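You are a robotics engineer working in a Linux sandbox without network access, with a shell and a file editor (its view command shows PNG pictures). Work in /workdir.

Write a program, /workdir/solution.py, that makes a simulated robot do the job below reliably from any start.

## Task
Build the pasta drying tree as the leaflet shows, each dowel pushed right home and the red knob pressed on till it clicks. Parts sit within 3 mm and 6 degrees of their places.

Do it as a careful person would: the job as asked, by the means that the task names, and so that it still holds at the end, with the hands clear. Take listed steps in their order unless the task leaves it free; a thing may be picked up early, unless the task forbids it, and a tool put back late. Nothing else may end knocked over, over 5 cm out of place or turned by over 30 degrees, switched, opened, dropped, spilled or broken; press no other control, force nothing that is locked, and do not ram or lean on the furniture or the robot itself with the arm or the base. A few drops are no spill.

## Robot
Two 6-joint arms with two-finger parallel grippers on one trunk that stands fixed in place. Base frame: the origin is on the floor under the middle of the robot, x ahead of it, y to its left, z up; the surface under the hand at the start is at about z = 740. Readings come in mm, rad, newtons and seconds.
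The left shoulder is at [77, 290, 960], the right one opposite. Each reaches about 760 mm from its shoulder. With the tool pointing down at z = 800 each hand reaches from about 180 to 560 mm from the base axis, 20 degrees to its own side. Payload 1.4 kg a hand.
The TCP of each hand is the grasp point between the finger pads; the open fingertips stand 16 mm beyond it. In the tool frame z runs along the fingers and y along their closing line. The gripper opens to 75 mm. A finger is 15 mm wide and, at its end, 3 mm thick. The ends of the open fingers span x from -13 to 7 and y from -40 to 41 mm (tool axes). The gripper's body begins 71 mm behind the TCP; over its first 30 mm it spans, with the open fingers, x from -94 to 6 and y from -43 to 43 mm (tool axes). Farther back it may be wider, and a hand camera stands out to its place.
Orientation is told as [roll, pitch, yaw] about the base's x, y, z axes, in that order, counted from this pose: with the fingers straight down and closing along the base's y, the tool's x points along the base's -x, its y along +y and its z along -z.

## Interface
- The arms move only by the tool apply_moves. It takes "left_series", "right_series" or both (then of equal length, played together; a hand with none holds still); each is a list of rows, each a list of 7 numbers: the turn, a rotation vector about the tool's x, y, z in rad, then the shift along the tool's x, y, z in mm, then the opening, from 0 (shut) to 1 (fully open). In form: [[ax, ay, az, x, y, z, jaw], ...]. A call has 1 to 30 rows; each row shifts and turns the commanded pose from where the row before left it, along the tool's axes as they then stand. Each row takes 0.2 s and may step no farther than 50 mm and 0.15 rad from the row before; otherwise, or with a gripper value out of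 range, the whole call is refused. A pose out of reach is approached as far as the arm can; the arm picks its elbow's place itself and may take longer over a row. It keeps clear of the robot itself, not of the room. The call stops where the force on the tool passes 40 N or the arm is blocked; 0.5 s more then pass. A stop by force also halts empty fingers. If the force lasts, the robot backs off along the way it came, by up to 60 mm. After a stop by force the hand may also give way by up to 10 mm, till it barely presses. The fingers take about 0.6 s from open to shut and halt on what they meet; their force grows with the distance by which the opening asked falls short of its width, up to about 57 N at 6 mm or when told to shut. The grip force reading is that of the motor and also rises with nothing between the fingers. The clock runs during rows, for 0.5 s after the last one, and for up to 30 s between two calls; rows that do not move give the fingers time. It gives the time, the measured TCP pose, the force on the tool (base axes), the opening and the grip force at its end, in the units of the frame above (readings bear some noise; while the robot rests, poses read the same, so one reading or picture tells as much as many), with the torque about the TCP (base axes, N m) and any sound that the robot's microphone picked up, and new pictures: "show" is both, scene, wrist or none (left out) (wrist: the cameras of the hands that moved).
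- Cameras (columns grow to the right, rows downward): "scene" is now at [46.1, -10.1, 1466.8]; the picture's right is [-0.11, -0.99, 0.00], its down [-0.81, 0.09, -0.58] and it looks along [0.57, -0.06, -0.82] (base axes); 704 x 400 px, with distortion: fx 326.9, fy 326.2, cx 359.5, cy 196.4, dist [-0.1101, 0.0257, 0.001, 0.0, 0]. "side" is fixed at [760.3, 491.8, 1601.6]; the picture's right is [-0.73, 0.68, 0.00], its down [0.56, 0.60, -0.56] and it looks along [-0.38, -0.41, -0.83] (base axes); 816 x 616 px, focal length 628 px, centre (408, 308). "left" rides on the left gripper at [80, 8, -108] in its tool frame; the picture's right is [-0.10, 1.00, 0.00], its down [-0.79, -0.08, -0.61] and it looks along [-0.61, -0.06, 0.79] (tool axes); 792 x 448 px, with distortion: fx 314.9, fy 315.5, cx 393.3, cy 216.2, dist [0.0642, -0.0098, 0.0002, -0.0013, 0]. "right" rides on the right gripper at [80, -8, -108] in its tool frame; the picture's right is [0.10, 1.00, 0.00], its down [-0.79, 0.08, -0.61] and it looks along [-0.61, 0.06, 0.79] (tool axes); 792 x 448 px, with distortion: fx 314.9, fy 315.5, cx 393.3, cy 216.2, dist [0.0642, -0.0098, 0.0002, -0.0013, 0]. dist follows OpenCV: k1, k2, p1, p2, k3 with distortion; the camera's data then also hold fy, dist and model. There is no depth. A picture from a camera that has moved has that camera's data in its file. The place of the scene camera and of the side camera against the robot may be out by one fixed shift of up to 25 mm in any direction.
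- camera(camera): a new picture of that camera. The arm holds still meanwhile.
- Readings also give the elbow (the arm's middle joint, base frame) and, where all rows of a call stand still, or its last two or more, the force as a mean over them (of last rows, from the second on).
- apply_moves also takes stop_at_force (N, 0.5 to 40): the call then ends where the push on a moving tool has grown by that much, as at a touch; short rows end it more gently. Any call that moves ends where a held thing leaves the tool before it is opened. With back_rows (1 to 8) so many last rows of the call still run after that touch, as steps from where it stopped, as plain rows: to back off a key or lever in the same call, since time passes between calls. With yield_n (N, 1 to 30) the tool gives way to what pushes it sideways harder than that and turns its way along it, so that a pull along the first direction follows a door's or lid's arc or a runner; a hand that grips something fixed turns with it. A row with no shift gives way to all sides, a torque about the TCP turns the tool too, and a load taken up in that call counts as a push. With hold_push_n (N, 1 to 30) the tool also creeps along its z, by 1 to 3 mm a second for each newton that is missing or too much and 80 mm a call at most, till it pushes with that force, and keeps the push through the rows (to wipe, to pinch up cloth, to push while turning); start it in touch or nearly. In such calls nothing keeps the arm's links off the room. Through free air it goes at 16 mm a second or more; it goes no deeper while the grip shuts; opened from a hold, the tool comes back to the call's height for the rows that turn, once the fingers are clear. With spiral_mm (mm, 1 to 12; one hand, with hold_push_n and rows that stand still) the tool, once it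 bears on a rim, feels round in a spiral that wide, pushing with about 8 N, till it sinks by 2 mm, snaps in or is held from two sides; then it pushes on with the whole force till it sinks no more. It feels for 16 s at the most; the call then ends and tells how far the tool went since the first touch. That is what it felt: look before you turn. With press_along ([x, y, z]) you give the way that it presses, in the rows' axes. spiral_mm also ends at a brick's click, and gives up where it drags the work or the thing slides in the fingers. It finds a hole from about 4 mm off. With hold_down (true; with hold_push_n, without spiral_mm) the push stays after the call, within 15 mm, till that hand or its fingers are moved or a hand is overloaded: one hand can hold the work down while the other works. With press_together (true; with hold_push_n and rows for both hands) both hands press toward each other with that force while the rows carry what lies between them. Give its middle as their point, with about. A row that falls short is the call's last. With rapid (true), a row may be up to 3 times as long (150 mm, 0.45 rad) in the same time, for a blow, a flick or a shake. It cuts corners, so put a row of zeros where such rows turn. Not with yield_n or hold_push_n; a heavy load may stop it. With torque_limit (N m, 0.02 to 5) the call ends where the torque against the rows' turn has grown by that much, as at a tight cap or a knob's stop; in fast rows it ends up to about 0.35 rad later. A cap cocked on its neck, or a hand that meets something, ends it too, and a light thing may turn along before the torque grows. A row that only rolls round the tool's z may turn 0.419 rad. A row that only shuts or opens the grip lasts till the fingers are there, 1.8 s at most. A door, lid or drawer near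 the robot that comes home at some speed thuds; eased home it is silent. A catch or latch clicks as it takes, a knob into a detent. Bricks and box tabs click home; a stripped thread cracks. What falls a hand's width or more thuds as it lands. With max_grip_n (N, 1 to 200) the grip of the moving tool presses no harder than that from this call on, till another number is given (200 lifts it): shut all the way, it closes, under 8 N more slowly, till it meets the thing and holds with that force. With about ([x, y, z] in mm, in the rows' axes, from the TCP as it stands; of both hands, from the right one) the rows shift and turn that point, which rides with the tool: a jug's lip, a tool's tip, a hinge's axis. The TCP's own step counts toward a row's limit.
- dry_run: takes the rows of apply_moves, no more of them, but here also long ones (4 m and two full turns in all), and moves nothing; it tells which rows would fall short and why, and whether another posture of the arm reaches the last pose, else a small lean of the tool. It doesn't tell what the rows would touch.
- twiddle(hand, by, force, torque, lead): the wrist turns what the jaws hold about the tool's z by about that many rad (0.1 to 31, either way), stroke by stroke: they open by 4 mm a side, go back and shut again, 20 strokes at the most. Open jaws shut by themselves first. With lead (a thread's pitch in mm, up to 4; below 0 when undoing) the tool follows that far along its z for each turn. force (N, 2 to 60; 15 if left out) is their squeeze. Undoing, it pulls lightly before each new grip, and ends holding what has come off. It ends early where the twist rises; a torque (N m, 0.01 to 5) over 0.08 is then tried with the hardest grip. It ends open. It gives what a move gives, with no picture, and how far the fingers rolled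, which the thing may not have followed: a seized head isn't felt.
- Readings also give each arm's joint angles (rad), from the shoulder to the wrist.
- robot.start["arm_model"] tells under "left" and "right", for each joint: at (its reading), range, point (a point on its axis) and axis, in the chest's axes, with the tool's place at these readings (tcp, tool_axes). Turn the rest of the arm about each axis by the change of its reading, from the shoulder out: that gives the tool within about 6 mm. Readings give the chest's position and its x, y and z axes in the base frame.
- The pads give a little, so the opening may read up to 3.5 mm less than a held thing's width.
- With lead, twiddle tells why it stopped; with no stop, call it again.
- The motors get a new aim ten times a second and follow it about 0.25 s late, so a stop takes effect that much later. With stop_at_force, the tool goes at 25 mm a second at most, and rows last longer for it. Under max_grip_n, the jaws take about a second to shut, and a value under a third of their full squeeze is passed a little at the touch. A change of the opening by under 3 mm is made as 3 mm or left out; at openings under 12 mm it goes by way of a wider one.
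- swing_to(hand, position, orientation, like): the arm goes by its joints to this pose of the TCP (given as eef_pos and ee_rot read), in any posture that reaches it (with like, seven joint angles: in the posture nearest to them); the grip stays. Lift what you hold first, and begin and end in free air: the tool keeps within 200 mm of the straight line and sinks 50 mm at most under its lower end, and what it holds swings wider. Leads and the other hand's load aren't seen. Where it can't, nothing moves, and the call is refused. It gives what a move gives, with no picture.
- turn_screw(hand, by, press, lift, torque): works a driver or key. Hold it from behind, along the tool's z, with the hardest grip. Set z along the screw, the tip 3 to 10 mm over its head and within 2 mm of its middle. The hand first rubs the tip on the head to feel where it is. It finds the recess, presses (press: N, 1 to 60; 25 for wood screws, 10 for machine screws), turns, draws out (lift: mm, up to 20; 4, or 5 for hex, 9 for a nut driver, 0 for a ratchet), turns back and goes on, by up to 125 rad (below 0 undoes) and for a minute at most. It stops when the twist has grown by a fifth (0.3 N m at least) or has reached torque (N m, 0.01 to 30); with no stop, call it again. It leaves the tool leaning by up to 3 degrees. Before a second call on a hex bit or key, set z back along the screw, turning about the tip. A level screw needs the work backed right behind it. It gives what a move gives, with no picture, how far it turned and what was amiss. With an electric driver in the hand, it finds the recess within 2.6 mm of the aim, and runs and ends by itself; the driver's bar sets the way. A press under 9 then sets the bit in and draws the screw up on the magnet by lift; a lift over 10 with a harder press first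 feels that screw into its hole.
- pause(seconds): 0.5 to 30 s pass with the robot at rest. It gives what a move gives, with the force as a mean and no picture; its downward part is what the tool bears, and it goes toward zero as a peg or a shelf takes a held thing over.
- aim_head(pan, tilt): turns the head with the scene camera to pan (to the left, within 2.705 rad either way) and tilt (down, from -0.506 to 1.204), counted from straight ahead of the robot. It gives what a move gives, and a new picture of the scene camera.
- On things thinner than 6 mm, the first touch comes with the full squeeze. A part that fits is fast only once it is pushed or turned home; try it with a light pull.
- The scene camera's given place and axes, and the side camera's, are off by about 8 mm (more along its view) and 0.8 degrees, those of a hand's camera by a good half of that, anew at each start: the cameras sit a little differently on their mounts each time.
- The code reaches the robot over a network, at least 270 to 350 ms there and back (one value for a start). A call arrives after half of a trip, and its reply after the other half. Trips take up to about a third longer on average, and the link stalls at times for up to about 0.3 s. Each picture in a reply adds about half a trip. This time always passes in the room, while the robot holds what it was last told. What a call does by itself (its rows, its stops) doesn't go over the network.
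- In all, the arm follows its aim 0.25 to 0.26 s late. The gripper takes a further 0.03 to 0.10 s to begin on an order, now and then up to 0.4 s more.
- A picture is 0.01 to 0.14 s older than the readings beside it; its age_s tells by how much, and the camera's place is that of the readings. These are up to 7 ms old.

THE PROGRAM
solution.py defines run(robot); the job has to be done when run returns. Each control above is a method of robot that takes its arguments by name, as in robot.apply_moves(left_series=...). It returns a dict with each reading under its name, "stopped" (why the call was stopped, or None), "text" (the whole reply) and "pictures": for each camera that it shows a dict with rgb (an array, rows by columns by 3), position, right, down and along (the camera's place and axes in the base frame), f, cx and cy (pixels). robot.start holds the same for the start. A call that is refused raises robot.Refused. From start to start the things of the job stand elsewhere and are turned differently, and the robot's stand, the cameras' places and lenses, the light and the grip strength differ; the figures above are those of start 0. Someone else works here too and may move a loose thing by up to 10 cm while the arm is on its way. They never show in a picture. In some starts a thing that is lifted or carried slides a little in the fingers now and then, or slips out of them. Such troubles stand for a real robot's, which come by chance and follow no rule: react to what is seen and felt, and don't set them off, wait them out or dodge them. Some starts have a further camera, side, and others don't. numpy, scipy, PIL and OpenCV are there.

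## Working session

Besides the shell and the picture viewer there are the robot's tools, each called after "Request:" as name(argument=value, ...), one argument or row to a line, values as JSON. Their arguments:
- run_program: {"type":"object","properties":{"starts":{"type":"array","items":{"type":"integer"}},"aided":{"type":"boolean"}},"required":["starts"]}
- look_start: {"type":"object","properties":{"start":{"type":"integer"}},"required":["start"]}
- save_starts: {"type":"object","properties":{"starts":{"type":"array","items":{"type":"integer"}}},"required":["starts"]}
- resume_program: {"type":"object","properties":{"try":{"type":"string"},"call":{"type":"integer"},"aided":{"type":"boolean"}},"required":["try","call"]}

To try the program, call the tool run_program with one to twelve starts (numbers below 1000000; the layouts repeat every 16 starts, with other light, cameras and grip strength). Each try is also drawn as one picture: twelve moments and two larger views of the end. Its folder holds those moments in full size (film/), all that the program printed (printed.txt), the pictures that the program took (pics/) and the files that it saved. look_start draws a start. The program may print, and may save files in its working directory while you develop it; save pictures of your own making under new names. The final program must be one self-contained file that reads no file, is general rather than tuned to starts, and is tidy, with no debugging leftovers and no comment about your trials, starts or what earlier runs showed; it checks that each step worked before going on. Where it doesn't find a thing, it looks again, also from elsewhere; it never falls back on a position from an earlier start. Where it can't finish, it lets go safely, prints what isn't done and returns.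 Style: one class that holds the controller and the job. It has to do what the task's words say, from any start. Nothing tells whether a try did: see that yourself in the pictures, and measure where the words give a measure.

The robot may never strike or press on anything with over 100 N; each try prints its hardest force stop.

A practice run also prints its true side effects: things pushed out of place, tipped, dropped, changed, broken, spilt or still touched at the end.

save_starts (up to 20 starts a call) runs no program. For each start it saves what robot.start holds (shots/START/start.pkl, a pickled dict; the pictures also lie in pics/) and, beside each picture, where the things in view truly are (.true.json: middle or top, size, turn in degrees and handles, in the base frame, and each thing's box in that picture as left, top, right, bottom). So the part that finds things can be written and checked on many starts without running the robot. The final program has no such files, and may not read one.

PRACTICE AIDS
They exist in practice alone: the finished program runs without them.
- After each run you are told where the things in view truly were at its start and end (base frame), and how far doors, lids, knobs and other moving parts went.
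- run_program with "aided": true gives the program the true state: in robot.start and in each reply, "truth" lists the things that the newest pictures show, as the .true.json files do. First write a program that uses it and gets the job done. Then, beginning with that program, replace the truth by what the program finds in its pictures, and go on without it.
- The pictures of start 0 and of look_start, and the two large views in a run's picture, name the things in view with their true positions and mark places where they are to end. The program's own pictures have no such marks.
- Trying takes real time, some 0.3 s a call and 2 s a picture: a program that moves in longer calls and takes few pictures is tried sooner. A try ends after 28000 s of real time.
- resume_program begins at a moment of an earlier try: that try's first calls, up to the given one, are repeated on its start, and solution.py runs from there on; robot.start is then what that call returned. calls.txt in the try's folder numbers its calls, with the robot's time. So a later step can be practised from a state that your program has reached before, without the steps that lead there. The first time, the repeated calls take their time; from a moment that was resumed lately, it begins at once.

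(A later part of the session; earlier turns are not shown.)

```bash
cd /workdir/dev; cat src/40_pictures.py src/50_filter.py
```

```text
# ---------------------------------------------------------------------------------------------- pictures

def view_of(camera, picture):
    """A picture made ready for measuring. Its tone is high on wood and on the knob, and low on the table."""
    axes = Rotation.from_matrix(np.c_[picture['right'], picture['down'], picture['along']]).as_matrix()
    image = cv2.GaussianBlur(np.asarray(picture['rgb'], np.float32), (0, 0), 0.7)
    red, _, blue = np.moveaxis(np.log(image + 15), -1, 0)
    return Box(camera=camera, image=image, tone=red - blue + 0.5 * np.minimum(blue, 4.3),
               given=frame(picture['position'], axes), focal=np.array([picture['f'], picture.get('fy', picture['f'])]),
               centre=np.array([picture['cx'], picture['cy']]) - 0.5, dist=np.asarray(picture.get('dist', np.zeros(5)), float))


def project(view, points):
    """Pixels of points in the camera's frame."""
    depth = np.maximum(points[..., 2], 1e-3)
    x, y = points[..., 0] / depth, points[..., 1] / depth
    k1, k2, p1, p2, k3 = view.dist
    r2 = np.minimum(x * x + y * y, 2.5)
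    gain = 1 + r2 * (k1 + r2 * (k2 + r2 * k3))
    bent = (x * gain + 2 * p1 * x * y + p2 * (r2 + 2 * x * x), y * gain + p1 * (r2 + 2 * y * y) + 2 * p2 * x * y)
    return np.stack(bent, -1) * view.focal + view.centre


def in_picture(view, points, border=4):
    pixels = project(view, points)
    return (points[..., 2] > 45) & np.all((pixels > border) & (pixels < np.array(view.tone.shape[::-1]) - 1 - border), -1)


def sample(image, pixels, method=cv2.INTER_LINEAR):
    """Values of an image at a two-dimensional array of pixels."""
    pixels = np.clip(pixels, -5000, 5000).astype(np.float32)
    return cv2.remap(image, pixels[..., 0], pixels[..., 1], method, borderMode=cv2.BORDER_REPLICATE)


def hidden(points, eye, solids, margin):
    """Which points lie behind one of the solids, grown by margin, as seen from eye."""
    covered = np.zeros(len(points), bool)
    for planes in solids:
        start = planes[:, :3] @ eye + planes[:, 3] - margin
        slope = (points - eye) @ planes[:, :3].T
        cross = -start / np.where(np.abs(slope) < 1e-9, 1e-9, slope)
        covered |= np.where(slope < -1e-9, cross, 0).max(1) < np.where(slope < -1e-9, 1, cross).min(1).clip(None, 1)
    return covered


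def visible(view, points, blockers):
    """Which points of the camera's frame show. blockers: (solids, their pose in that frame, margin)."""
    shown = in_picture(view, points)
    for solids, pose, margin in blockers:
        if shown.any():
            back = inverse(pose)
            shown[shown] = ~hidden(carry(back, points[shown]), back[:3, 3], solids, margin)
    return shown


def outline(view, model, pose, blockers=()):
    """The numbers of a shape's edge samples that show, and which of them lie on its silhouette."""
    sight = inverse(pose)[:3, 3] - model.points
    first, second = np.sum(sight * model.first, 1) > 0, np.sum(sight * model.second, 1) > 0
    picks = np.flatnonzero(np.where(model.smooth, first ^ second, first | second))
    points = model.points[picks] + model.sunk[picks, None] * unit(sight[picks])
    picks = picks[visible(view, carry(pose, points), [(model.solids, pose, -0.05), *blockers])]
    return picks, (first ^ second)[picks]


def trace(view, model, pose, picks):
    """Where edge samples lie in the picture, their outward normals, and how they move with the shape's pose."""
    points = carry(pose, model.points[picks])
    pixels = project(view, points)
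    by_shift = np.stack([project(view, points + 0.01 * axis) - pixels for axis in (X, Y, Z)], -1) * 100
    along = unit(np.einsum('nij,nj->ni', by_shift, model.tangents[picks] @ pose[:3, :3].T))
    outward = np.einsum('nij,nj->ni', by_shift, (model.first[picks] + model.second[picks]) @ pose[:3, :3].T)
    normals = np.c_[-along[:, 1], along[:, 0]]
    normals *= np.where(np.sum(outward * normals, 1) < 0, -1, 1)[:, None]
    return Box(pixels=pixels, normals=normals, scale=view.focal[0] / points[:, 2],
               slopes=np.concatenate([by_shift, np.cross(points[:, None], by_shift)], -1))


def edges_near(view, line, reach):
    """For each sample the three strongest edges within reach.

    Gives their offsets along its normal and, from 0 to 1, how clear they are and how much like wood on their inner side.
    """
    steps = np.arange(-reach - 2, reach + 2.01, 0.5)
    across = line.pixels[:, None] + steps[:, None] * line.normals[:, None]
    along = (line.normals[:, ::-1] * (1, -1))[:, None]
    profile = sum(sample(view.image, across + side * along, cv2.INTER_CUBIC) for side in (-1.5, 0, 1.5)).clip(0) / 3
    slope = length(profile[:, 4:-2] - profile[:, 2:-4])
    before, middle, after = slope[:, :-2], slope[:, 1:-1], slope[:, 2:]
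    peaks = np.where((middle > before) & (middle >= after), middle, 0)
    places = steps[4:-4] + 0.25 * (before - after) / np.minimum(before - 2 * middle + after, -1e-6)
    warmth = np.log((profile[:, :-8, 0] + 5) / (profile[:, :-8, 2] + 5))
    peaks, places, warmth = (np.take_along_axis(values, np.argsort(-peaks, 1)[:, :3], 1) for values in (peaks, places, warmth))
    strength = peaks * np.clip(110 / (profile.mean((1, 2)) + 25), 0.9, 2.2)[:, None]
    trust = np.clip(strength / 14 - 0.15, 0, 1) * (0.7 + 0.3 * strength / (strength[:, :1] + 1e-6))
    return places, trust, np.clip(0.3 + 3.5 * warmth, 0.3, 1)


def contrast(tone, inner, outer):
    """From -1 to 1: how much more like wood the inner pixels are than the outer ones; 0 where the tone is blanked."""
    return np.nan_to_num(np.tanh((sample(tone, inner) - sample(tone, outer)) / 0.4))


def scan(view, eye, tone, thing, stances, spots):
    """Tries a thing in every stance on every spot; gives each spot's best pose and how well its silhouette fits."""
    back, model, scores = inverse(eye), thing.rough, []
    gap = min(7.0, thing.boxes[0][1].min() + 1.5)
    for stance in stances:
        points = carry(stance, model.points) + spots[:, None]
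        tangents, first, second = (v @ stance[:3, :3].T for v in (model.tangents, model.first, model.second))
        sight = eye[:3, 3] - points
        rim = (np.sum(sight * first, -1) > 0) ^ (np.sum(sight * second, -1) > 0)
        used = rim.any(0)
        outward = unit(np.cross(tangents[used], sight[:, used]))
        outward *= gap * np.sign(np.sum(outward * (first + second)[used], -1, keepdims=True))
        inner, outer = (project(view, carry(back, points[:, used] + side * outward)) for side in (-0.7, 1))
        scores.append(np.sum(contrast(tone, inner, outer) * rim[:, used], 1) / rim.sum(1))
    return frame(spots) @ stances[np.argmax(scores, 0)], np.max(scores, 0)


def largest_blob(mask, size):
    opened = cv2.morphologyEx(mask.astype(np.uint8), cv2.MORPH_OPEN, np.ones((size, size)))
    labels = cv2.connectedComponents(opened)[1]
    return labels == 1 + np.argmax(np.bincount(labels.ravel(), minlength=2)[1:])


def blank(view, eye, tone, thing, pose):
    """Blanks the part of a tone picture that a thing covers."""
    cover = np.zeros(tone.shape, np.uint8)
    for centre, half in thing.boxes:
        corners = carry(inverse(eye) @ pose @ centre, slab(-1, 1, -1, 1, -1, 1) * half)
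        cv2.fillConvexPoly(cover, cv2.convexHull(project(view, corners).clip(-5000, 5000).round().astype(np.int32)), 1)
    tone[cover > 0] = np.nan


def darkness(view, thing, pose, blockers=()):
    """How dark the picture is where a thing at this pose (in the camera's frame) has its holes, summed over them."""
    total = 0.0
    for pit in thing.pits:
        mouth = pose @ pit
        facing = -unit(mouth[:3, 3]) @ mouth[:3, 2]
        points = carry(mouth, np.array([(0, 0, 0.2), (16, 0, 0.2), (-16, 0, 0.2)]))
        if facing > 0.2 and visible(view, points[:1], blockers)[0]:
            hole, *beside = np.log(sample(view.image, project(view, points)[None])[0, :, 0] + 10)
            total += np.clip(np.mean(beside) - hole, 0, 1.5) - 0.25
    return total


# ---------------------------------------------------------------------------------------------- the job

ARM_ERROR = np.diag((np.array([1.5, 1.5, 1.5, 2.0, 2.0, 3.0]) * DEGREE) ** 2)
ARM_PLAY = spread(1.8, 0.45)
READING_NOISE = spread(0.4, 0.1)
BEST_SITE = np.array([400.0, -60.0])
HEIGHTS = {'plain': BAR_HEIGHT, 'drilled': BAR_HEIGHT + PLAIN_HEIGHT, 'knob': BAR_HEIGHT + PLAIN_HEIGHT + DRILLED_HEIGHT}
SITE_RADIUS = 165.0                # round the post, the table has to be free for the base to turn
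KEEP_OFF = {'plain': 175.0, 'drilled': 175.0, 'knob': 270.0}   # nearer to the site, a part is in the way or out of reach
PUSH_HEADING = 103 * DEGREE        # where a hole points while its dowel is pushed in
LIGHT_PUSH, STRONGEST_PUSH = 4.5, 33.0   # N
LONGEST_LEAD = 0.43                # rad; a joint that lags farther behind its aim counts as blocked
FOUND = 0.42                       # the least support with which a thing counts as seen
TRIES = 6
LOOKOUTS = (('right', (480, -330, 870)), ('left', (480, 330, 870)), ('right', (480, -60, 870)), ('left', (480, 60, 870)))
PUSHER, HOLDER = 'left', 'right'


class Job:
    """Sees, plans and moves. A step that fails raises RuntimeError and is tried again after a fresh look."""

    def __init__(self, robot):
        self.robot = robot
        self.values, self.parents, self.slots, self.covariance = {}, {}, {}, np.zeros((0, 0))
        self.joints, self.gap, self.force, self.bracket = {}, {}, {}, {}
        self.lost, self.unchecked, self.table, self.site = set(KINDS), set(), None, None
        self.taken, self.seats, self.placed, self.bad_holds, self.snapped = {}, {}, {}, [], False
        self.dropped, self.refuted = set(), []
        self.put('stand', None, frame(), spread(15, 0))
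        self.put('neck', 'stand', frame(), spread(0, 0))
        self.put('scene', 'neck', frame(), spread((6, 6, 10), 0.7))
        for hand in HANDS:
            self.put(f'{hand} arm', None, np.zeros(6), ARM_ERROR)
            self.put(f'{hand} hand', f'{hand} arm', frame(), ARM_PLAY)
        self.read(robot.start)
        for hand in HANDS:
            given = view_of(hand, robot.start['pictures'][hand]).given
            self.bracket[hand] = inverse(arm_at(hand, self.joints[hand]).tool) @ given
            self.put(hand, f'{hand} hand', self.bracket[hand], spread(4, 0.35))
        self.aim = dict(self.joints)
        self.trim = {hand: np.zeros(6) for hand in HANDS}
        self.jaw = dict.fromkeys(HANDS, FULL_GAP)

    # ------------------------------------------------------------------------------------------ the filter
    # Every camera, hand and thing is a node whose value is its pose on its parent; an arm's value is the
    # error of its joint readings. The covariance covers small changes of all the values.

    def put(self, name, parent, value, doubt):
        """Sets a node anew, forgetting what was known of it."""
        if name not in self.slots:
            self.slots[name] = slice(len(self.covariance), len(self.covariance) + 6)
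            self.covariance = np.pad(self.covariance, (0, 6))
        slot = self.slots[name]
        self.covariance[slot], self.covariance[:, slot] = 0, 0
        self.covariance[slot, slot] = doubt
        self.values[name], self.parents[name] = value, parent

    def loosen(self, name, doubt):
        self.covariance[self.slots[name], self.slots[name]] += doubt

    def locate(self, name):
        """A node's pose in the base frame, and how that moves with the values."""
        if name is None:
            return frame(), np.zeros((6, len(self.covariance)))
        pose, slopes = self.locate(self.parents[name])
        if name.endswith(' arm'):
            hand = name.split()[0]
            arm = arm_at(hand, self.joints[hand] + self.values[name])
            slopes[:, self.slots[name]] = np.c_[np.cross(arm.points, arm.axes), arm.axes].T
            return arm.tool, slopes
        pose = pose @ self.values[name]
        slopes[:, self.slots[name]] = adjoint(pose)
        return pose, slopes

    def pose(self, name):
        return self.locate(name)[0]

    def lineage(self, name):
        return [] if name is None else [name, *self.lineage(self.parents[name])]

    def things(self):
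        return [name for name in KINDS if name in self.values and not self.lost.intersection(self.lineage(name))]

    def parts(self):
        return [name for name in self.things() if KINDS[name].tracked]

    def riders(self, name):
        """The things that ride on a hand or on a thing, that thing included."""
        return [other for other in self.things() if name in self.lineage(other)]

    def hang(self, name, parent):
        """Makes a node ride on another parent from now on."""
        (pose, slopes), (base, base_slopes) = self.locate(name), self.locate(parent)
        change = np.eye(len(self.covariance))
        change[self.slots[name]] = adjoint(inverse(pose)) @ (slopes - base_slopes)
        self.covariance = change @ self.covariance @ change.T
        self.values[name], self.parents[name] = twist(twist_of(inverse(base) @ pose)), parent

    def uproot(self, name, parent):
        """Hangs one of several joined parts on another parent, and the rest of them on that part."""
        chain = [node for node in self.lineage(name) if node in KINDS]
        for node, below in zip(chain, [parent] + chain):
            self.hang(node, below)

    def relabel(self, name, twin):
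        """Takes a thing to lie turned in a way that leaves its outline as it is."""
        change = np.eye(len(self.covariance))
        change[self.slots[name], self.slots[name]] = adjoint(inverse(twin))
        self.covariance = change @ self.covariance @ change.T
        self.values[name] = self.values[name] @ twin

    def stepped(self, values, step):
        return {name: value + step[self.slots[name]] if value.ndim == 1 else value @ twist(step[self.slots[name]])
                for name, value in values.items()}

    def pin(self, name, base, place, doubt):
        """Tells the filter that a node lies at place on base, within this doubt."""
        (pose, slopes), (base_pose, base_slopes) = self.locate(name), self.locate(base)
        slopes = adjoint(inverse(pose)) @ (slopes - base_slopes)
        gain = self.covariance @ slopes.T @ np.linalg.inv(slopes @ self.covariance @ slopes.T + doubt)
        self.values = self.stepped(self.values, gain @ twist_of(inverse(pose) @ base_pose @ place))
        self.covariance = self.covariance - gain @ slopes @ self.covariance

    def read(self, reply):
        for hand in HANDS:
            axes = Rotation.from_euler('xyz', reply[f'{hand}_ee_rot']).as_matrix()
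            self.note_posture(hand, frame(reply[f'{hand}_eef_pos'], axes) @ hand_down())
            self.gap[hand], self.force[hand] = reply[f'{hand}_finger_gap'], np.array(reply[f'{hand}_wrist_force'])

    def note_posture(self, hand, tool):
        """Takes a reading of the tool's pose; the farther the arm has gone, the less is known of its play."""
        joints = joints_at(hand, tool)
        way = length(joints - self.joints.get(hand, joints))
        self.joints[hand] = joints
        if way > 1e-3:
            name, kept = f'{hand} hand', np.exp(-way / 0.8)
            self.values[name] = twist(kept * twist_of(self.values[name]))
            self.covariance[self.slots[name]] *= kept
            self.covariance[:, self.slots[name]] *= kept
            self.loosen(name, (1 - kept ** 2) * ARM_PLAY + READING_NOISE * min(1.0, way / 0.01))

    # ------------------------------------------------------------------------------------------ seeing

    def photo(self, camera):
        view = view_of(camera, self.robot.camera(camera=camera)['pictures'][camera])
        if camera == 'scene':
            self.values['neck'] = view.given
        return view

    def blockers(self, camera, eye=None):
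        """All that may stand in a camera's way, by name: solids, their pose in the camera's frame, and a margin."""
        back = inverse(self.pose(camera) if eye is None else eye)
        found = {name: (KINDS[name].fine.solids, back @ self.pose(name), 0.8) for name in self.things()}
        for hand in HANDS:
            if hand == camera:
                found[f'{hand} hand'] = (gripper_solids(self.gap[hand])[2:], inverse(self.values[hand]), 1.0)
            else:
                found[f'{hand} hand'] = (gripper_solids(self.gap[hand]), back @ self.pose(f'{hand} hand'), 3.0)
                for k, link in enumerate(arm_at(hand, self.joints[hand]).links[1:4]):
                    found[f'{hand} link {k}'] = (LINK_SOLIDS[k], back @ link, 0.0)
        return found

    def lay(self, sights, root, anew):
        """Lays each sight's edges into its picture; anew also works out which show. Seams between parts have no say."""
        blockers = {camera: self.blockers(camera) for camera in {s.view.camera for s in sights}} if anew else None
        for sight in sights:
            (eye, eye_slopes), (pose, slopes) = self.locate(sight.view.camera), self.locate(sight.name)
            pose = inverse(eye) @ pose
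            if anew:
                others = {name: blocker for name, blocker in blockers[sight.view.camera].items() if name != sight.name}
                sight.picks, sight.rim = outline(sight.view, sight.model, pose, others.values())
                sight.say = np.where(sight.rim, 1, 0.1)
                for solids, place, _ in [others[name] for name in BARS + POSTS if name in others and sight.name in KINDS]:
                    seam = within(solids, carry(inverse(place) @ pose, sight.model.points[sight.picks]), 4.0)
                    sight.rim[seam], sight.say[seam] = False, 0
            sight.line = trace(sight.view, sight.model, pose, sight.picks)
            sight.modes = adjoint(inverse(eye)) @ (slopes - eye_slopes) @ root
        return [sight for sight in sights if len(sight.picks)]

    def hunt(self, sights):
        """A coarse search along the filter's main doubts for the step that best lays the silhouettes on wood."""
        stride = max(1, sum(sight.rim.sum() for sight in sights) // 200)
        rims = [(s, np.flatnonzero(s.rim)[::stride]) for s in sights if s.rim.any()]
        moves = [s.line.slopes[picks].reshape(-1, 6) @ s.modes for s, picks in rims]
        if not moves:
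            return 0.0
        _, sizes, modes = np.linalg.svd(np.vstack(moves) / np.sqrt(sum(map(len, moves)) / 2), full_matrices=False)
        modes = modes[sizes > 1.0][:8].T
        if not modes.size:
            return 0.0
        random, mean, root = np.random.default_rng(0), np.zeros(modes.shape[1]), 1.3 * np.eye(modes.shape[1])
        for gap, count in ((5, 5000), (4, 2000), (3, 1000), (2.5, 800), (2, 600), (1.5, 600)):
            tries = mean + random.standard_normal((count, len(mean))) @ root.T
            scores = -0.3 * np.sum(tries ** 2, 1)
            for (sight, picks), move in zip(rims, moves):
                pixels = sight.line.pixels[picks] + (tries @ (move @ modes).T).reshape(count, -1, 2)
                reach = gap * sight.line.normals[picks] * (0.5 if sight.view.camera == 'scene' else 1)
                scores += contrast(sight.view.tone, pixels - reach, pixels + reach).sum(1)
            best, weights = tries[np.argsort(-scores)[:30]], np.linspace(1, 0.1, 30) ** 2
            mean = np.average(best, 0, weights)
            root = np.linalg.cholesky(1.5 * np.atleast_2d(np.cov(best.T, aweights=weights)) + 0.03 * root @ root.T)
        return modes @ best[:5].mean(0)

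    def settle(self, sights, prior, root, total, widths):
        """Draws the edges home from a first guess, trusting ever narrower bands of pixels round them."""
        for number, width in enumerate(widths):
            self.values = self.stepped(prior, root @ total)
            shown = self.lay(sights, root, number == 0)
            for sight in shown:
                sight.width = max(0.5, width * (0.6 if sight.view.camera == 'scene' else 1))
                sight.offsets, sight.clear, wooden = edges_near(sight.view, sight.line, max(5, round(2 * sight.width)))
                sight.trust = sight.clear * (wooden if sight.name in KINDS else 1)
                sight.slopes = np.einsum('nij,ni->nj', sight.line.slopes, sight.line.normals)
                sight.density = np.clip(np.r_[length(np.diff(sight.line.pixels, axis=0)), 3] / 3, 0.2, 1)
            step = np.zeros(len(total))
            for _ in range(3):
                information, pull, score = np.eye(len(total)), -total, 0.0
                for sight in shown:
                    weights, offsets = self.match(sight, sight.slopes @ (sight.modes @ step))
                    information = information + sight.modes.T @ (sight.slopes.T * weights @ sight.slopes) @ sight.modes
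                    pull = pull + sight.modes.T @ (sight.slopes.T @ (weights * offsets))
                    score += weights.sum()
                step = np.linalg.solve(information, pull)
            total = total + step
        return Box(total=total, information=information, score=score - 0.5 * total @ total)

    def fit(self, sights):
        """Updates the filter with the edges of these sights, and notes on each which of them were found."""
        sizes, axes = np.linalg.eigh(self.covariance)
        root = axes[:, sizes > 1e-12] * np.sqrt(sizes[sizes > 1e-12])
        prior, still = self.values, np.zeros(root.shape[1])
        guesses = [still, still + self.hunt(self.lay(sights, root, True))]
        best = max((self.settle(sights, prior, root, guess, (4, 3, 2, 1.4, 1)) for guess in guesses), key=lambda fit: fit.score)
        best = self.settle(sights, prior, root, best.total, (1, 0.7, 0.5, 0.5))
        self.values = self.stepped(prior, root @ best.total)
        self.covariance = root @ np.linalg.solve(best.information, root.T)

    @staticmethod
    def match(sight, expected):
        """Picks for each sample the edge that agrees best with the offset expected; gives weights and offsets."""
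        sight.errors = np.abs(sight.offsets - expected[:, None])
        agreement = sight.trust / (1 + (sight.errors / (1.5 * sight.width)) ** 2) ** 2
        best = (np.arange(len(expected)), np.argmax(agreement, 1))
        return agreement[best] * sight.density / max(1.0, sight.width) ** 2, sight.offsets[best]

    @staticmethod
    def merit(sights):
        """How closely the fitted silhouettes lie on edges of wood, from 0 to 1; every picture has about the same say."""
        found, count = 1.5, 2.5
        for sight in [sight for sight in sights if len(sight.picks)]:
            weights = sight.density * sight.rim * min(1, 25 / (sight.density @ sight.rim + 1))
            found, count = found + weights @ (sight.trust / (1 + (sight.errors / 2) ** 4)).max(1), count + weights.sum()
        return found / count

    def support(self, name, sights):
        """The share of a thing's edges that was found, for that way of moving it in which the share is least."""
        middle, found, expected, count = self.pose(name) @ frame(KINDS[name].middle), 0, 0, 25
        for sight in sights:
            slopes = sight.slopes @ adjoint(inverse(self.pose(sight.view.camera)) @ middle) / sight.line.scale[:, None]
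            weights = sight.density * sight.say
            hits = np.any((sight.errors < np.clip(2.5 * sight.line.scale, 2, 5)[:, None]) & (sight.clear > 0.15), 1)
            found, expected = found + slopes.T * (weights * hits) @ slopes, expected + slopes.T * weights @ slopes
            count += weights.sum()
        slight = 0.02 * count * np.diag([1, 1, 1, 1600, 1600, 1600])
        return np.linalg.eigvals(np.linalg.solve(expected + slight, found + slight)).real.min()

    def sights(self, views, names):
        return [Box(view=view, name=name, model=KINDS[name].fine) for view in views for name in names
                if in_picture(view, carry(inverse(self.pose(view.camera)) @ self.pose(name), KINDS[name].balls[:, :3]), -40).any()]

    def judge(self, sights):
        """The support of each thing of which enough shows in these fitted sights."""
        shown = {name: [sight for sight in sights if sight.name == name and len(sight.picks)] for name in KINDS}
        return {name: self.support(name, own) for name, own in shown.items() if sum(sight.density.sum() for sight in own) > 8}

    def see(self, views, names=None):
        """Fits the things to the pictures, leaving out those that are not where they were. Gives their support."""
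        sights = self.sights(views, self.parts() if names is None else names)
        before, seen = (self.values, self.covariance), {}
        while sights:
            for in_own_hand in (True, False):
                group = [sight for sight in sights if (sight.name in self.riders(f'{sight.view.camera} hand')) == in_own_hand]
                if group:
                    self.fit(group)
            seen.update(self.judge(sights))
            if all(seen.get(sight.name, 1) > FOUND for sight in sights):
                break
            self.values, self.covariance = before
            sights = [sight for sight in sights if seen.get(sight.name, 0) > FOUND]
        return seen

    def find_mount(self, hand, views):
        """Finds where a hand's camera sits, from the edges of the open fingers."""
        model, mount = finger_marks(self.gap[hand]), self.bracket[hand]
        moves = np.column_stack(mesh(*[np.arange(-12, 12.1, 1.5)] * 3))
        scores = np.zeros(len(moves))
        for view in views:
            normals, image = trace(view, model, inverse(mount), slice(None)).normals, np.log(view.image + 15)
            for batch in np.array_split(np.arange(len(moves)), 10):
                pixels = project(view, carry(inverse(mount), model.points - moves[batch, None]))
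                profile = np.array([sample(image, pixels + step * normals) for step in range(-3, 4)])
                scores[batch] += np.minimum(length(profile[2:] - profile[:-2]).max(0), 0.25).mean(1)
        self.put(hand, f'{hand} hand', frame(moves[np.argmax(scores)]) @ mount, spread(1.5, 0.35))
        self.fit([Box(view=view, name=f'{hand} hand', model=model) for view in views])
        self.loosen(hand, spread(0.3, 0.1))

    def likenesses(self, name):
        """The turns of a part that cannot be told apart from afar: a post's sides and ends, the ways a knob may lie."""
        pose, ball = self.pose(name), shift(z=KNOB_CENTRE)
        if name == 'knob':
            rolled = spin(Z, np.arange(0, 360, 6) * DEGREE) @ frame(axes=ROLLED[:3, :3])
            return inverse(pose) @ frame((pose @ ball)[:3, 3]) @ np.vstack([frame()[None], rolled]) @ inverse(ball)
        if name not in POSTS:
            return frame()[None]
        if stands(pose):
            return spin(Z, np.arange(0, 360, 4) * DEGREE)
        shifts, rolls = mesh(np.arange(-30, 31, 2), np.arange(0, 360, 45) * DEGREE)
        return np.vstack([flip @ shift(z=shifts) @ spin(Z, rolls) for flip in (frame(), end_for_end(KINDS[name]))])

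    def find_turn(self, name, view):
        """Finds from its finer edges and its holes how a part is turned."""
        thing, turns = KINDS[name], self.likenesses(name)
        blockers = [blocker for other, blocker in self.blockers(view.camera).items() if other != name]
        scores = np.zeros(len(turns))
        for k, pose in enumerate(inverse(self.pose(view.camera)) @ self.pose(name) @ turns):
            picks, _ = outline(view, thing.fine, pose, blockers)
            if len(picks):
                offsets, trust, _ = edges_near(view, trace(view, thing.fine, pose, picks), 2)
                scores[k] = np.sum((trust / (1 + offsets ** 2)).max(1) - 0.2) + 30 * darkness(view, thing, pose, blockers)
        self.relabel(name, turns[np.argmax(scores)])
        self.jog(name, 1, 3)
```

```bash
cd /workdir/dev; cat src/55_survey.py src/60_motion.py
```

```text
    # ------------------------------------------------------------------------------------------ finding things

    def find_table(self, view):
        """Finds the table top by its colour, and the leaflet as the large grey patch that stands on it."""
        x, y = np.meshgrid(np.arange(100, 1100, 10.0), np.arange(-900, 900, 10.0), indexing='ij')
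        cells = np.stack([x, y, np.full(x.shape, TABLE)], -1)
        points = carry(inverse(self.pose('scene')), cells)
        colour = np.log(sample(cv2.blur(view.image, (3, 3)), project(view, points)) + 5)
        hue = colour - colour.mean(-1, keepdims=True)
        usual = np.median(hue[(x > 300) & (x < 600) & (y > -400) & (y < 200)], 0)
        alike = length(hue - usual) < max(0.08, 0.55 * length(usual))
        self.table = ConvexHull(cells[largest_blob(alike & in_picture(view, points), 3)][:, :2]).equations
        patch = cells[largest_blob(~alike & (hue[..., 0] - hue[..., 2] < 0.35) & (self.inside_table(cells) > 0) & (x > 400), 3)]
        if len(patch) > 60:
            angles = np.arange(-45, 46, 2) * DEGREE
            depths = patch[:, :2] @ np.array([np.cos(angles), np.sin(angles)])
            fronts = depths < np.percentile(depths, 2, axis=0) + 15
            best = np.argmax(fronts.sum(0))
            self.spot('leaflet', frame(patch[fronts[:, best]].mean(0)) @ spin(Z, angles[best]) @ shift(x=-10), view)

    def inside_table(self, points):
        """How far points lie inside the table's edge."""
        return -(points[..., :2] @ self.table[:, :2].T + self.table[:, 2]).max(-1)

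    def search(self, view, tone, thing, stance, turns):
        """Tries a thing in one stance all over the table: gives poses and scores, the best first."""
        eye, middle = self.pose(view.camera), carry(stance, thing.middle)
        x, y = np.meshgrid(np.arange(100, 1000, thing.pitch), np.arange(-850, 850, thing.pitch))
        cells = np.stack([x, y, np.full(x.shape, TABLE)], -1)
        points = carry(inverse(eye), cells + middle[2] * Z)
        pixels = project(view, points)
        red, green, blue = np.moveaxis(np.log(sample(cv2.blur(view.image, (3, 3)), pixels) + 5), -1, 0)
        likely = red - green > 0.55 if thing is KNOB else red - blue > 0.2
        leaflet = [blocker for name, blocker in self.blockers(view.camera).items() if name == 'leaflet']
        shown = visible(view, points.reshape(-1, 3), leaflet).reshape(likely.shape)
        spots = cells[likely & shown & np.isfinite(sample(tone, pixels)) & (self.inside_table(cells) > -15)]
        turned = spin(Z, turns * DEGREE) @ shift(*-middle[:2]) @ stance
        found = [scan(view, eye, tone, thing, turned, spots[first:first + 500]) for first in range(0, len(spots), 500)]
        poses, scores = (np.concatenate(part) for part in zip((frame()[None], [-1]), *found))
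        order = np.argsort(-scores)
        return poses[order], scores[order]

    def places(self, view, tone, name):
        """Where a picture most likely shows a lost part, for each way in which it may rest. A post may have fallen over."""
        thing, found = KINDS[name], []
        least = 0.3 if name in self.parents.values() or name in self.dropped else 0.5
        for stance in [FLAT] if name in BARS else [STANDING, TOPPLED] if name in POSTS else [STANDING]:
            poses, scores = self.search(view, tone, thing, *stance)
            if scores[0] > least and not (found and name not in self.dropped):
                found += [poses[0]] + ([poses[0] @ end_for_end(thing)] if stance is TOPPLED else [])
        return found

    def choose_place(self, name, poses, view):
        """Of several poses of a lost part, the one whose edges fit best and which a close look has not refuted."""
        state, scores = (dict(self.values), dict(self.parents), set(self.lost)), []
        self.put(name, None, poses[0], spread(0, 0))
        covariance = self.covariance
        for pose in poses:
            self.covariance = covariance.copy()
            self.spot(name, pose, view)
            sights = self.sights([view], [name])
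            self.fit(sights)
            refuted = sum(length(pose[:3, 2] - bad[:3, 2]) < 0.5 for other, bad in self.refuted if other == name)
            scores.append(self.merit(sights) + self.judge(sights).get(name, 0) - 0.3 * refuted)
            self.values, self.parents, self.lost = (type(part)(part) for part in state)
        self.covariance = covariance
        return poses[np.argmax(scores)]

    def spot(self, name, pose, view, fallen=False):
        """Enters a thing at a pose from a picture, so that it shares that camera's error. A fallen one may lean on another."""
        thing, eye = KINDS[name], self.pose(view.camera)
        doubt = level_spread(pose, 8, (20, 20, 12 if name in POSTS and stands(pose) else 3))
        ray = unit(carry(inverse(pose), eye[:3, 3]) - thing.middle)
        doubt[:3, :3] += np.outer(ray, ray) * 300 ** 2
        self.put(name, view.camera, inverse(eye) @ pose, doubt)
        self.hang(name, None)
        leans = (fallen or name in self.dropped) and self.clearance(place_balls(pose, thing.balls), self.layout(name)) < 6
        self.rest(name, self.pose(name), 15 if leans else 0.2)
        self.lost.discard(name)
        self.unchecked.add(name)

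    def rest(self, name, pose, doubt):
        """Tells the filter that a thing lies as high and as level as at this pose."""
        self.pin(name, None, pose, level_spread(pose, (1e3, 1e3, doubt), (doubt / 2, doubt / 2, 1e3)))

    def bed(self, name):
        """Tells the filter that a thing touches the table, unless it was seen to lie on something else."""
        pose = self.pose(name)
        height = carry(pose, KINDS[name].fine.points)[:, 2].min() - TABLE
        if height < 10:
            self.loosen(name, spread(abs(height), 0))
            self.rest(name, shift(z=-height) @ pose, 0.3)

    def jog(self, name, shift_doubt, turn_doubt):
        """Allows for a thing's having slid on the table."""
        self.loosen(name, level_spread(self.pose(name), (shift_doubt, shift_doubt, 0), (0, 0, turn_doubt)))

    def refit(self, name, views):
        """Looks for a held part that may have slid between the pads, from several first guesses. Gives its support."""
        sights, values, covariance, fits = self.sights(views, [name]), self.values, self.covariance, []
        if not sights:
            return 1.0
        lengthwise = spread(np.where(KINDS[name].boxes[0][1] > 40, 6, 0.3), 0.3)
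        turns = [0] if name == 'knob' else np.arange(-18, 19, 6) * DEGREE
        for turn, slack in [(0, 0)] + [(turn, 1) for turn in turns]:
            self.values, self.covariance = {**values, name: spin(Y, turn) @ values[name]}, covariance.copy()
            turned = adjoint(inverse(self.values[name]))
            for doubt in (turned @ spread((6, 0.5, 6), (1, 4, 1)) @ turned.T, lengthwise) if slack else [0]:
                self.loosen(name, doubt)
                self.fit(sights)
            merit, support = self.merit(sights), self.judge(sights).get(name, 1)
            fits.append((merit + 0.3 * support - 0.08 * slack, support, self.values, self.covariance))
            if not slack and min(merit, support) > 0.75:
                break
        _, support, *best = max(fits, key=lambda fit: fit[0])
        self.values, self.covariance = best if support > FOUND else (values, covariance)
        return support

    def rattle(self):
        """Allows for the joined parts' having moved within the play of their joints."""
        for name, join in self.placed.items():
            self.loosen(name if self.parents[name] == join.base else join.base, join.wobble ** 2 * spread(0.8, (0.5, 0.5, 1.2)))
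            self.pin(name, join.base, self.seats[name], spread(0.35, (0.9, 0.9, 3.0)))

    def loose(self):
        return [name for name in self.parts() if self.parents[name] is None]

    def missing(self):
        return [name for name in self.lost if KINDS[name].tracked]

    def on_seat(self, name):
        """Whether a part was last known on its seat, but not yet found to be home."""
        return name in self.seats and name not in self.placed and self.parents[name] in KINDS

    def unexplained(self, view):
        """A picture's tone, blanked where it shows parts that are accounted for."""
        tone = view.tone.copy()
        for name in KINDS:
            if name in self.parts() or self.on_seat(name) and self.parents[name] in self.parts():
                blank(view, self.pose(view.camera), tone, KINDS[name], self.pose(name))
        return tone

    def pick_out(self, view):
        """Looks in one picture for all the parts that are lost."""
        eye, tone, found = self.pose(view.camera), self.unexplained(view), {}
        for name in ('foot', 'cross', 'drilled', 'plain', 'knob'):
            if name in self.lost and not (name != 'foot' and 'foot' in self.lost and self.parents.get('cross') == 'foot'):
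                poses = self.places(view, tone, name)
                if poses:
                    found[name] = poses[0] if len(poses) == 1 else self.choose_place(name, poses, view)
                    blank(view, eye, tone, KINDS[name], found[name])
        if 'foot' in found and 'cross' in found:
            bars = (found['foot'] @ spin(Z, np.pi / 2), found['cross'])
            nearby = shift(*mesh((-4, 0, 4), (-8, -4, 0, 4, 8)))
            holes = [max(darkness(view, CROSS, pose) for pose in inverse(eye) @ bar @ nearby) for bar in bars]
            if holes[0] > holes[1]:
                found['cross'], found['foot'] = bars[0], bars[1] @ spin(Z, np.pi / 2)
        elif 'foot' in found and self.parents.get('cross') == 'foot':
            turn = heading(found['foot'][:3, 0]) - heading(self.pose('foot')[:3, 0])
            found['foot'] = found['foot'] @ spin(Z, wrapped(turn, np.pi / 2) - turn)
        for name, pose in found.items():
            self.spot(name, pose, view)
        if 'foot' not in self.lost:
            found.update(self.pick_out_dowels(view, self.unexplained(view)))
        for name in found:
            self.doubt(self.see([view], [name]), [name])
            self.jog(name, 1.5, 0.5)
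        if 'rack' in self.lost and not self.lost.intersection(DOWELS):
            middles = np.array([carry(self.pose(name), DOWEL.middle) for name in DOWELS])
            self.spot('rack', shift(*middles.mean(0)[:2], TABLE) @ spin(Z, heading(self.pose(DOWELS[0])[:3, 2])), view)

    def pick_out_dowels(self, view, tone):
        """Enters the lost dowels that a picture shows, on their rest or wherever they have fallen."""
        missing, found = [name for name in DOWELS if name in self.lost], {}
        if not missing:
            return found
        poses, scores = self.search(view, tone, DOWEL, *ON_RACK)
        poses = poses[scores > 0.45]
        while missing and len(poses):
            name = missing.pop(0)
            found[name], middle, fallen = poses[0], carry(poses[0], DOWEL.middle), False
            if 'rack' not in self.lost:
                on_rack = inverse(self.pose('rack')) @ poses[0]
                fallen = abs(on_rack[0, 2]) < 0.99 or np.any(np.abs(carry(on_rack, DOWEL.middle)[:2]) > (40, 160))
            ray = middle - self.pose(view.camera)[:3, 3]
            self.spot(name, frame(fallen * ray * (5 - RACK_HEIGHT) / ray[2]) @ poses[0], view, fallen)
            apart = np.abs(carry(inverse(poses[0]), carry(poses, DOWEL.middle)) - DOWEL.middle)
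            poses = poses[(apart[:, 1] > 25) | (apart[:, 2] > 150)]
        return found

    def doubt(self, seen, names):
        """Gives up those of the named things that were not where they should have shown."""
        self.lost.update(self.unseen(names, seen))

    # ------------------------------------------------------------------------------------------ room to move

    def posture(self, hand, poses):
        """The joint readings at which the hand truly has these poses."""
        return joints_at(hand, poses @ inverse(self.values[f'{hand} hand'])) - self.values[f'{hand} arm']

    def layout(self, *but):
        """The poses of all things but the named ones and what rides on them."""
        return {name: self.pose(name) for name in self.things() if not set(but).intersection(self.lineage(name))}

    def cargo(self, name):
        """The balls that fill a thing and all that rides on it, in the frame of that thing or hand."""
        back = inverse(self.pose(name))
        return np.vstack([np.zeros((0, 4))] + [place_balls(back @ self.pose(other), KINDS[other].balls)
                                               for other in self.riders(name)])

    def body(self, hand, joints, gap, cargo):
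        """The balls that fill an arm in these postures: those of the fingers and their load, and all the others."""
        arm = arm_at(hand, joints + self.values[f'{hand} arm'])
        tool = arm.tool @ self.values[f'{hand} hand']
        return (place_balls(tool, np.vstack([finger_balls(gap), cargo])),
                np.concatenate([place_balls(tool, HAND_BALLS), link_balls(arm)], -2))

    def balls(self, hand):
        """The room that an arm claims from the other one."""
        ends, rest = self.body(hand, self.joints[hand], self.gap[hand], self.cargo(f'{hand} hand'))
        return np.vstack([ends, rest + (0, 0, 0, ARM_GUARD)])

    def room(self, hand, joints, gap, layout, cargo=np.zeros((0, 4)), touch=(), other=None):
        """How far an arm keeps from everything in each posture. The fingers may touch the things named in touch."""
        ends, rest = self.body(hand, joints, gap, cargo)
        whole = np.concatenate([ends, rest], -2)
        gaps = [(whole[..., 2] - whole[..., 3]).min(-1) - TABLE, gap_to_box(whole, *ROBOT_PLATE), gap_to_box(whole, *ROBOT_MAST)]
        gaps.append(gap_to_box(whole[..., :-sum(map(len, LINK_BALLS)), :], frame(SHOULDER[hand]), ARM_FOOT))
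        for name, pose in layout.items():
            gaps += [gap_to_box(rest if name in touch else whole, pose @ centre, half) for centre, half in KINDS[name].boxes]
        if other is not None:
            gaps.append(gap_to_balls(whole, other))
        return np.where(leeway(joints) < 0, -50, np.min(gaps, 0))

    def route(self, hand, goal, margin=22.0):
        """Postures that lead from the present one to goal, clear of everything; none if no way is found."""
        start = np.clip(self.joints[hand], JOINT_LOW + 1e-3, JOINT_HIGH - 1e-3)
        setting = dict(gap=max(self.gap[hand], self.jaw[hand]), layout=self.layout(f'{hand} hand'),
                       cargo=self.cargo(f'{hand} hand'), other=self.balls(OTHER[hand]))
        ends = np.array([start, goal])
        end_room = self.room(hand, ends, **setting)

        def travel(a, b):
            return length((a - b) * JOINT_LEVER)

        def clear(a, b):
            way = np.linspace(a, b, int(travel(a, b) / 12) + 2)
            needed = np.minimum(margin, (end_room - 1 + 0.08 * travel(way[:, None], ends)).min(1))
            return np.all(self.room(hand, way, **setting) >= needed)

        if clear(start, goal):
            return [goal]
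        random = np.random.default_rng(int(margin))
        scatter = random.normal(0, 0.35, (1200, 6)) * random.uniform(0.3, 1.5, (1200, 1))
        vias = start + random.uniform(-0.1, 1.1, (1200, 1)) * (goal - start) + scatter
        over_table = np.all(np.abs(arm_at(hand, vias).tool[:, :3, 3] - (400, 0, 950)) < (300, 560, 300), 1)
        vias = vias[over_table & (self.room(hand, vias, **setting) > margin + 5)]
        vias = vias[np.argsort(travel(vias, start) + travel(vias, goal))]
        vias = np.vstack([vias[:130], vias[130::4]])
        out, back = [], []
        for via in vias:
            leaves, arrives = clear(start, via), clear(via, goal)
            if leaves and arrives:
                return [via, goal]
            out += [via] * bool(leaves)
            back += [via] * bool(arrives)
        pairs = sorted(((a, b) for a in out for b in back), key=lambda p: travel(start, p[0]) + travel(*p) + travel(p[1], goal))
        for a, b in pairs[:200]:
            if clear(a, b):
                return [a, b, goal]
        return self.route(hand, goal, margin / 2) if margin > 10 else []

    # ------------------------------------------------------------------------------------------ moving

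    def send(self, ways):
        """Leads the hands' aims through these postures, a row each, and lets them come to rest."""
        count = max(map(len, ways.values())) + 1
        ways = {hand: np.vstack([self.aim[hand], way, np.repeat(way[-1:], count - len(way), 0)]) for hand, way in ways.items()}
        for first in range(0, count, 30):
            parts, series = {hand: way[first:first + 31] for hand, way in ways.items()}, {}
            for hand, part in parts.items():
                tools = arm_at(hand, part).tool
                steps = [twist_of(step).tolist() for step in inverse(tools[:-1]) @ tools[1:]]
                series[f'{hand}_series'] = [[*step[3:], *step[:3], self.jaw[hand] / FULL_GAP] for step in steps]
            reply = self.robot.apply_moves(**series)
            self.read(reply)
            self.snapped |= bool(re.search('heard:.*(snap|click)', reply['text']))
            short = re.search(r'out of reach.*?row (\d+)', reply['text'])
            for hand, part in parts.items():
                row = int(short[1]) if short else len(part) + 1
                self.aim[hand] = self.joints[hand] if reply['stopped'] else part[min(row, len(part)) - 1:row + 1].mean(0)
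            if reply['stopped'] or short:
                raise RuntimeError(reply['stopped'] or 'the robot cut a move short')

    def paced(self, hand, way, stride):
        """Picks rows from a dense way: easing in and out, and stride mm long at the most."""
        way = np.vstack([self.aim[hand], way])
        tools = arm_at(hand, way).tool
        steps = inverse(tools[:-1]) @ tools[1:]
        turns = Rotation.from_matrix(steps[:, :3, :3]).magnitude()
        along = np.r_[0, np.cumsum(np.maximum(length(steps[:, :3, 3]), 300 * turns) + 1e-6)]
        shares = np.linspace(0, 1, int(1.5 * along[-1] / stride) + 2)[1:]
        return np.column_stack([np.interp(along[-1] * shares ** 2 * (3 - 2 * shares), along, column) for column in way.T])

    def aims(self, hand, way):
        """The aims under which the soft, rubbing joints follow a way of postures."""
        lead = np.clip((way - np.vstack([self.joints[hand], way[:-1]])) * len(way) / 1e-3, -1, 1)
        return way + self.trim[hand] + JOINT_FRICTION * lead

    def travel(self, hand, goal):
        """Goes to a posture, round whatever is in the way."""
        corners = [self.joints[hand], *self.route(hand, goal)]
        if len(corners) < 2:
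            raise RuntimeError(f'the {hand} arm finds no free way')
        for start, end in zip(corners, corners[1:]):
            self.send({hand: self.paced(hand, self.aims(hand, np.linspace(start, end, 30)[1:]), 38)})

    def slide(self, hand, pose, stride=15.0):
        """Goes straight to a pose."""
        way = self.posture(hand, glide(self.pose(f'{hand} hand'), pose, np.linspace(0, 1, 13)[1:]))
        if leeway(way).min() < -0.04:
            raise RuntimeError(f'the {hand} arm does not reach')
        self.send({hand: self.paced(hand, self.aims(hand, way), stride)})

    def nudge(self, hand, pose, tolerance=0.7):
        """Goes straight to a pose in free air, and trims the aim until the readings agree."""
        goal = self.posture(hand, pose)
        self.slide(hand, pose)
        for _ in range(3):
            miss = twist_of(inverse(arm_at(hand, goal).tool) @ arm_at(hand, self.joints[hand]).tool)
            if length(miss * (1, 1, 1, 120, 120, 120)) < tolerance:
                break
            self.trim[hand] = self.trim[hand] + 0.7 * np.clip(goal - self.joints[hand], -0.03, 0.03)
            self.send({hand: self.aims(hand, goal[None])})

    def advance(self, hand, way):
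        """Shifts a hand's aim along a vector at an even pace, so that what the joints bear stays the same."""
        shares = np.linspace(0, 1, int(length(way) / 3) + 2)
        postures = self.posture(hand, frame(np.outer(shares, way)) @ self.pose(f'{hand} hand'))
        self.send({hand: self.aim[hand] + postures[1:] - postures[0]})

    def lead(self, hand, joints, point, force):
        """By how much the joints' aims must lead these postures for the hand to push with this force at this point."""
        arm = arm_at(hand, joints + self.values[f'{hand} arm'])
        return np.cross(arm.axes, point - arm.points) @ force / JOINT_STIFFNESS

    def lean(self, postures, point, forces):
        """Makes hands push from these postures with these forces; they get there in step, and bend a little."""
        leads = {hand: self.lead(hand, joints, point, forces[hand]) for hand, joints in postures.items()}
        share = LONGEST_LEAD / max([LONGEST_LEAD] + [np.abs(lead).max() for lead in leads.values()])
        aims = {hand: joints + self.trim[hand] + share * leads[hand] for hand, joints in postures.items()}
        ways = {hand: length((aim - self.aim[hand]) * JOINT_LEVER) for hand, aim in aims.items()}
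        for hand, way in ways.items():
            self.loosen(f'{hand} hand', spread(0.03 * way, 0.01 * way))
        if max(ways.values(), default=0) > 1:
            self.send({hand: np.linspace(self.aim[hand], aim, 3 + int(max(ways.values()) / 8))[1:] for hand, aim in aims.items()})

    def relax(self):
        """Lets the hands stop pushing where they are."""
        busy = [hand for hand in HANDS if hand in self.taken or np.abs(self.aim[hand] - self.joints[hand]).max() > 0.03]
        self.lean({hand: self.joints[hand] for hand in busy}, np.zeros(3), dict.fromkeys(busy, np.zeros(3)))

    def set_jaws(self, hand, gap):
        self.jaw[hand] = gap
        self.send({hand: self.aim[hand][None]})

    def park(self, hand):
        """Takes a hand out of the way, unless it holds something."""
        goal = joints_at(hand, PARK[hand])
        if hand not in self.taken and length(goal - self.joints[hand]) > 0.1:
            self.travel(hand, goal)

    def withdraw(self, hand):
        """Draws an empty hand out of a tight place: back along its fingers, or else upward."""
        now = self.pose(f'{hand} hand')
        poses = np.array([now, now @ shift(z=-STAND_OFF), shift(z=STAND_OFF) @ now])
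        room = self.room(hand, self.posture(hand, poses), self.gap[hand], self.layout(), other=self.balls(OTHER[hand]))
        if room[0] < 20 and room[1:].max() > room[0]:
            self.slide(hand, poses[1 if room[1] > room[0] else 2])

    def watch(self, hand, point, distance, pitch, through=(), drop=0.0):
        """Brings a hand's camera to where it has a free view of a point, and leaves the other arm room to sink by drop."""
        bearing = heading(point - SHOULDER[hand])
        yaws, pitches, ranges = mesh(np.arange(-75, 76, 15) * DEGREE, np.arange(0, 76, 12.5) * DEGREE, distance * np.array([1, 1.2, 1.5, 1.9]))
        sight = self.values[hand][:3, 3] + np.outer(ranges, (-np.sin(0.35), 0, np.cos(0.35)))
        poses = frame(point) @ hand_down(pitches, bearing + yaws) @ frame(-sight)
        joints = self.posture(hand, poses)
        other = np.vstack([self.balls(OTHER[hand]) + (0, 0, -share * drop, 10) for share in (0, 1)])
        room = self.room(hand, joints, self.gap[hand], self.layout(f'{hand} hand'), other=other)
        costs = strain(joints) + 2 * (pitches - pitch) ** 2 + 2 * (ranges / distance - 1) + np.clip(35 - room, 0, None) / 15
        for k in [k for k in np.argsort(costs) if room[k] > 15][:60]:
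            eye = poses[k] @ self.values[hand]
            before = carry(inverse(eye), point) * (1 - 32 / ranges[k])
            if any(hidden(carry(inverse(pose), before[None]), inverse(pose)[:3, 3], solids, 8)[0]
                   for name, (solids, pose, _) in self.blockers(hand, eye).items() if name not in (f'{hand} hand', *through)):
                continue
            if self.route(hand, joints[k]):
                self.travel(hand, joints[k])
                return True
        return False
```

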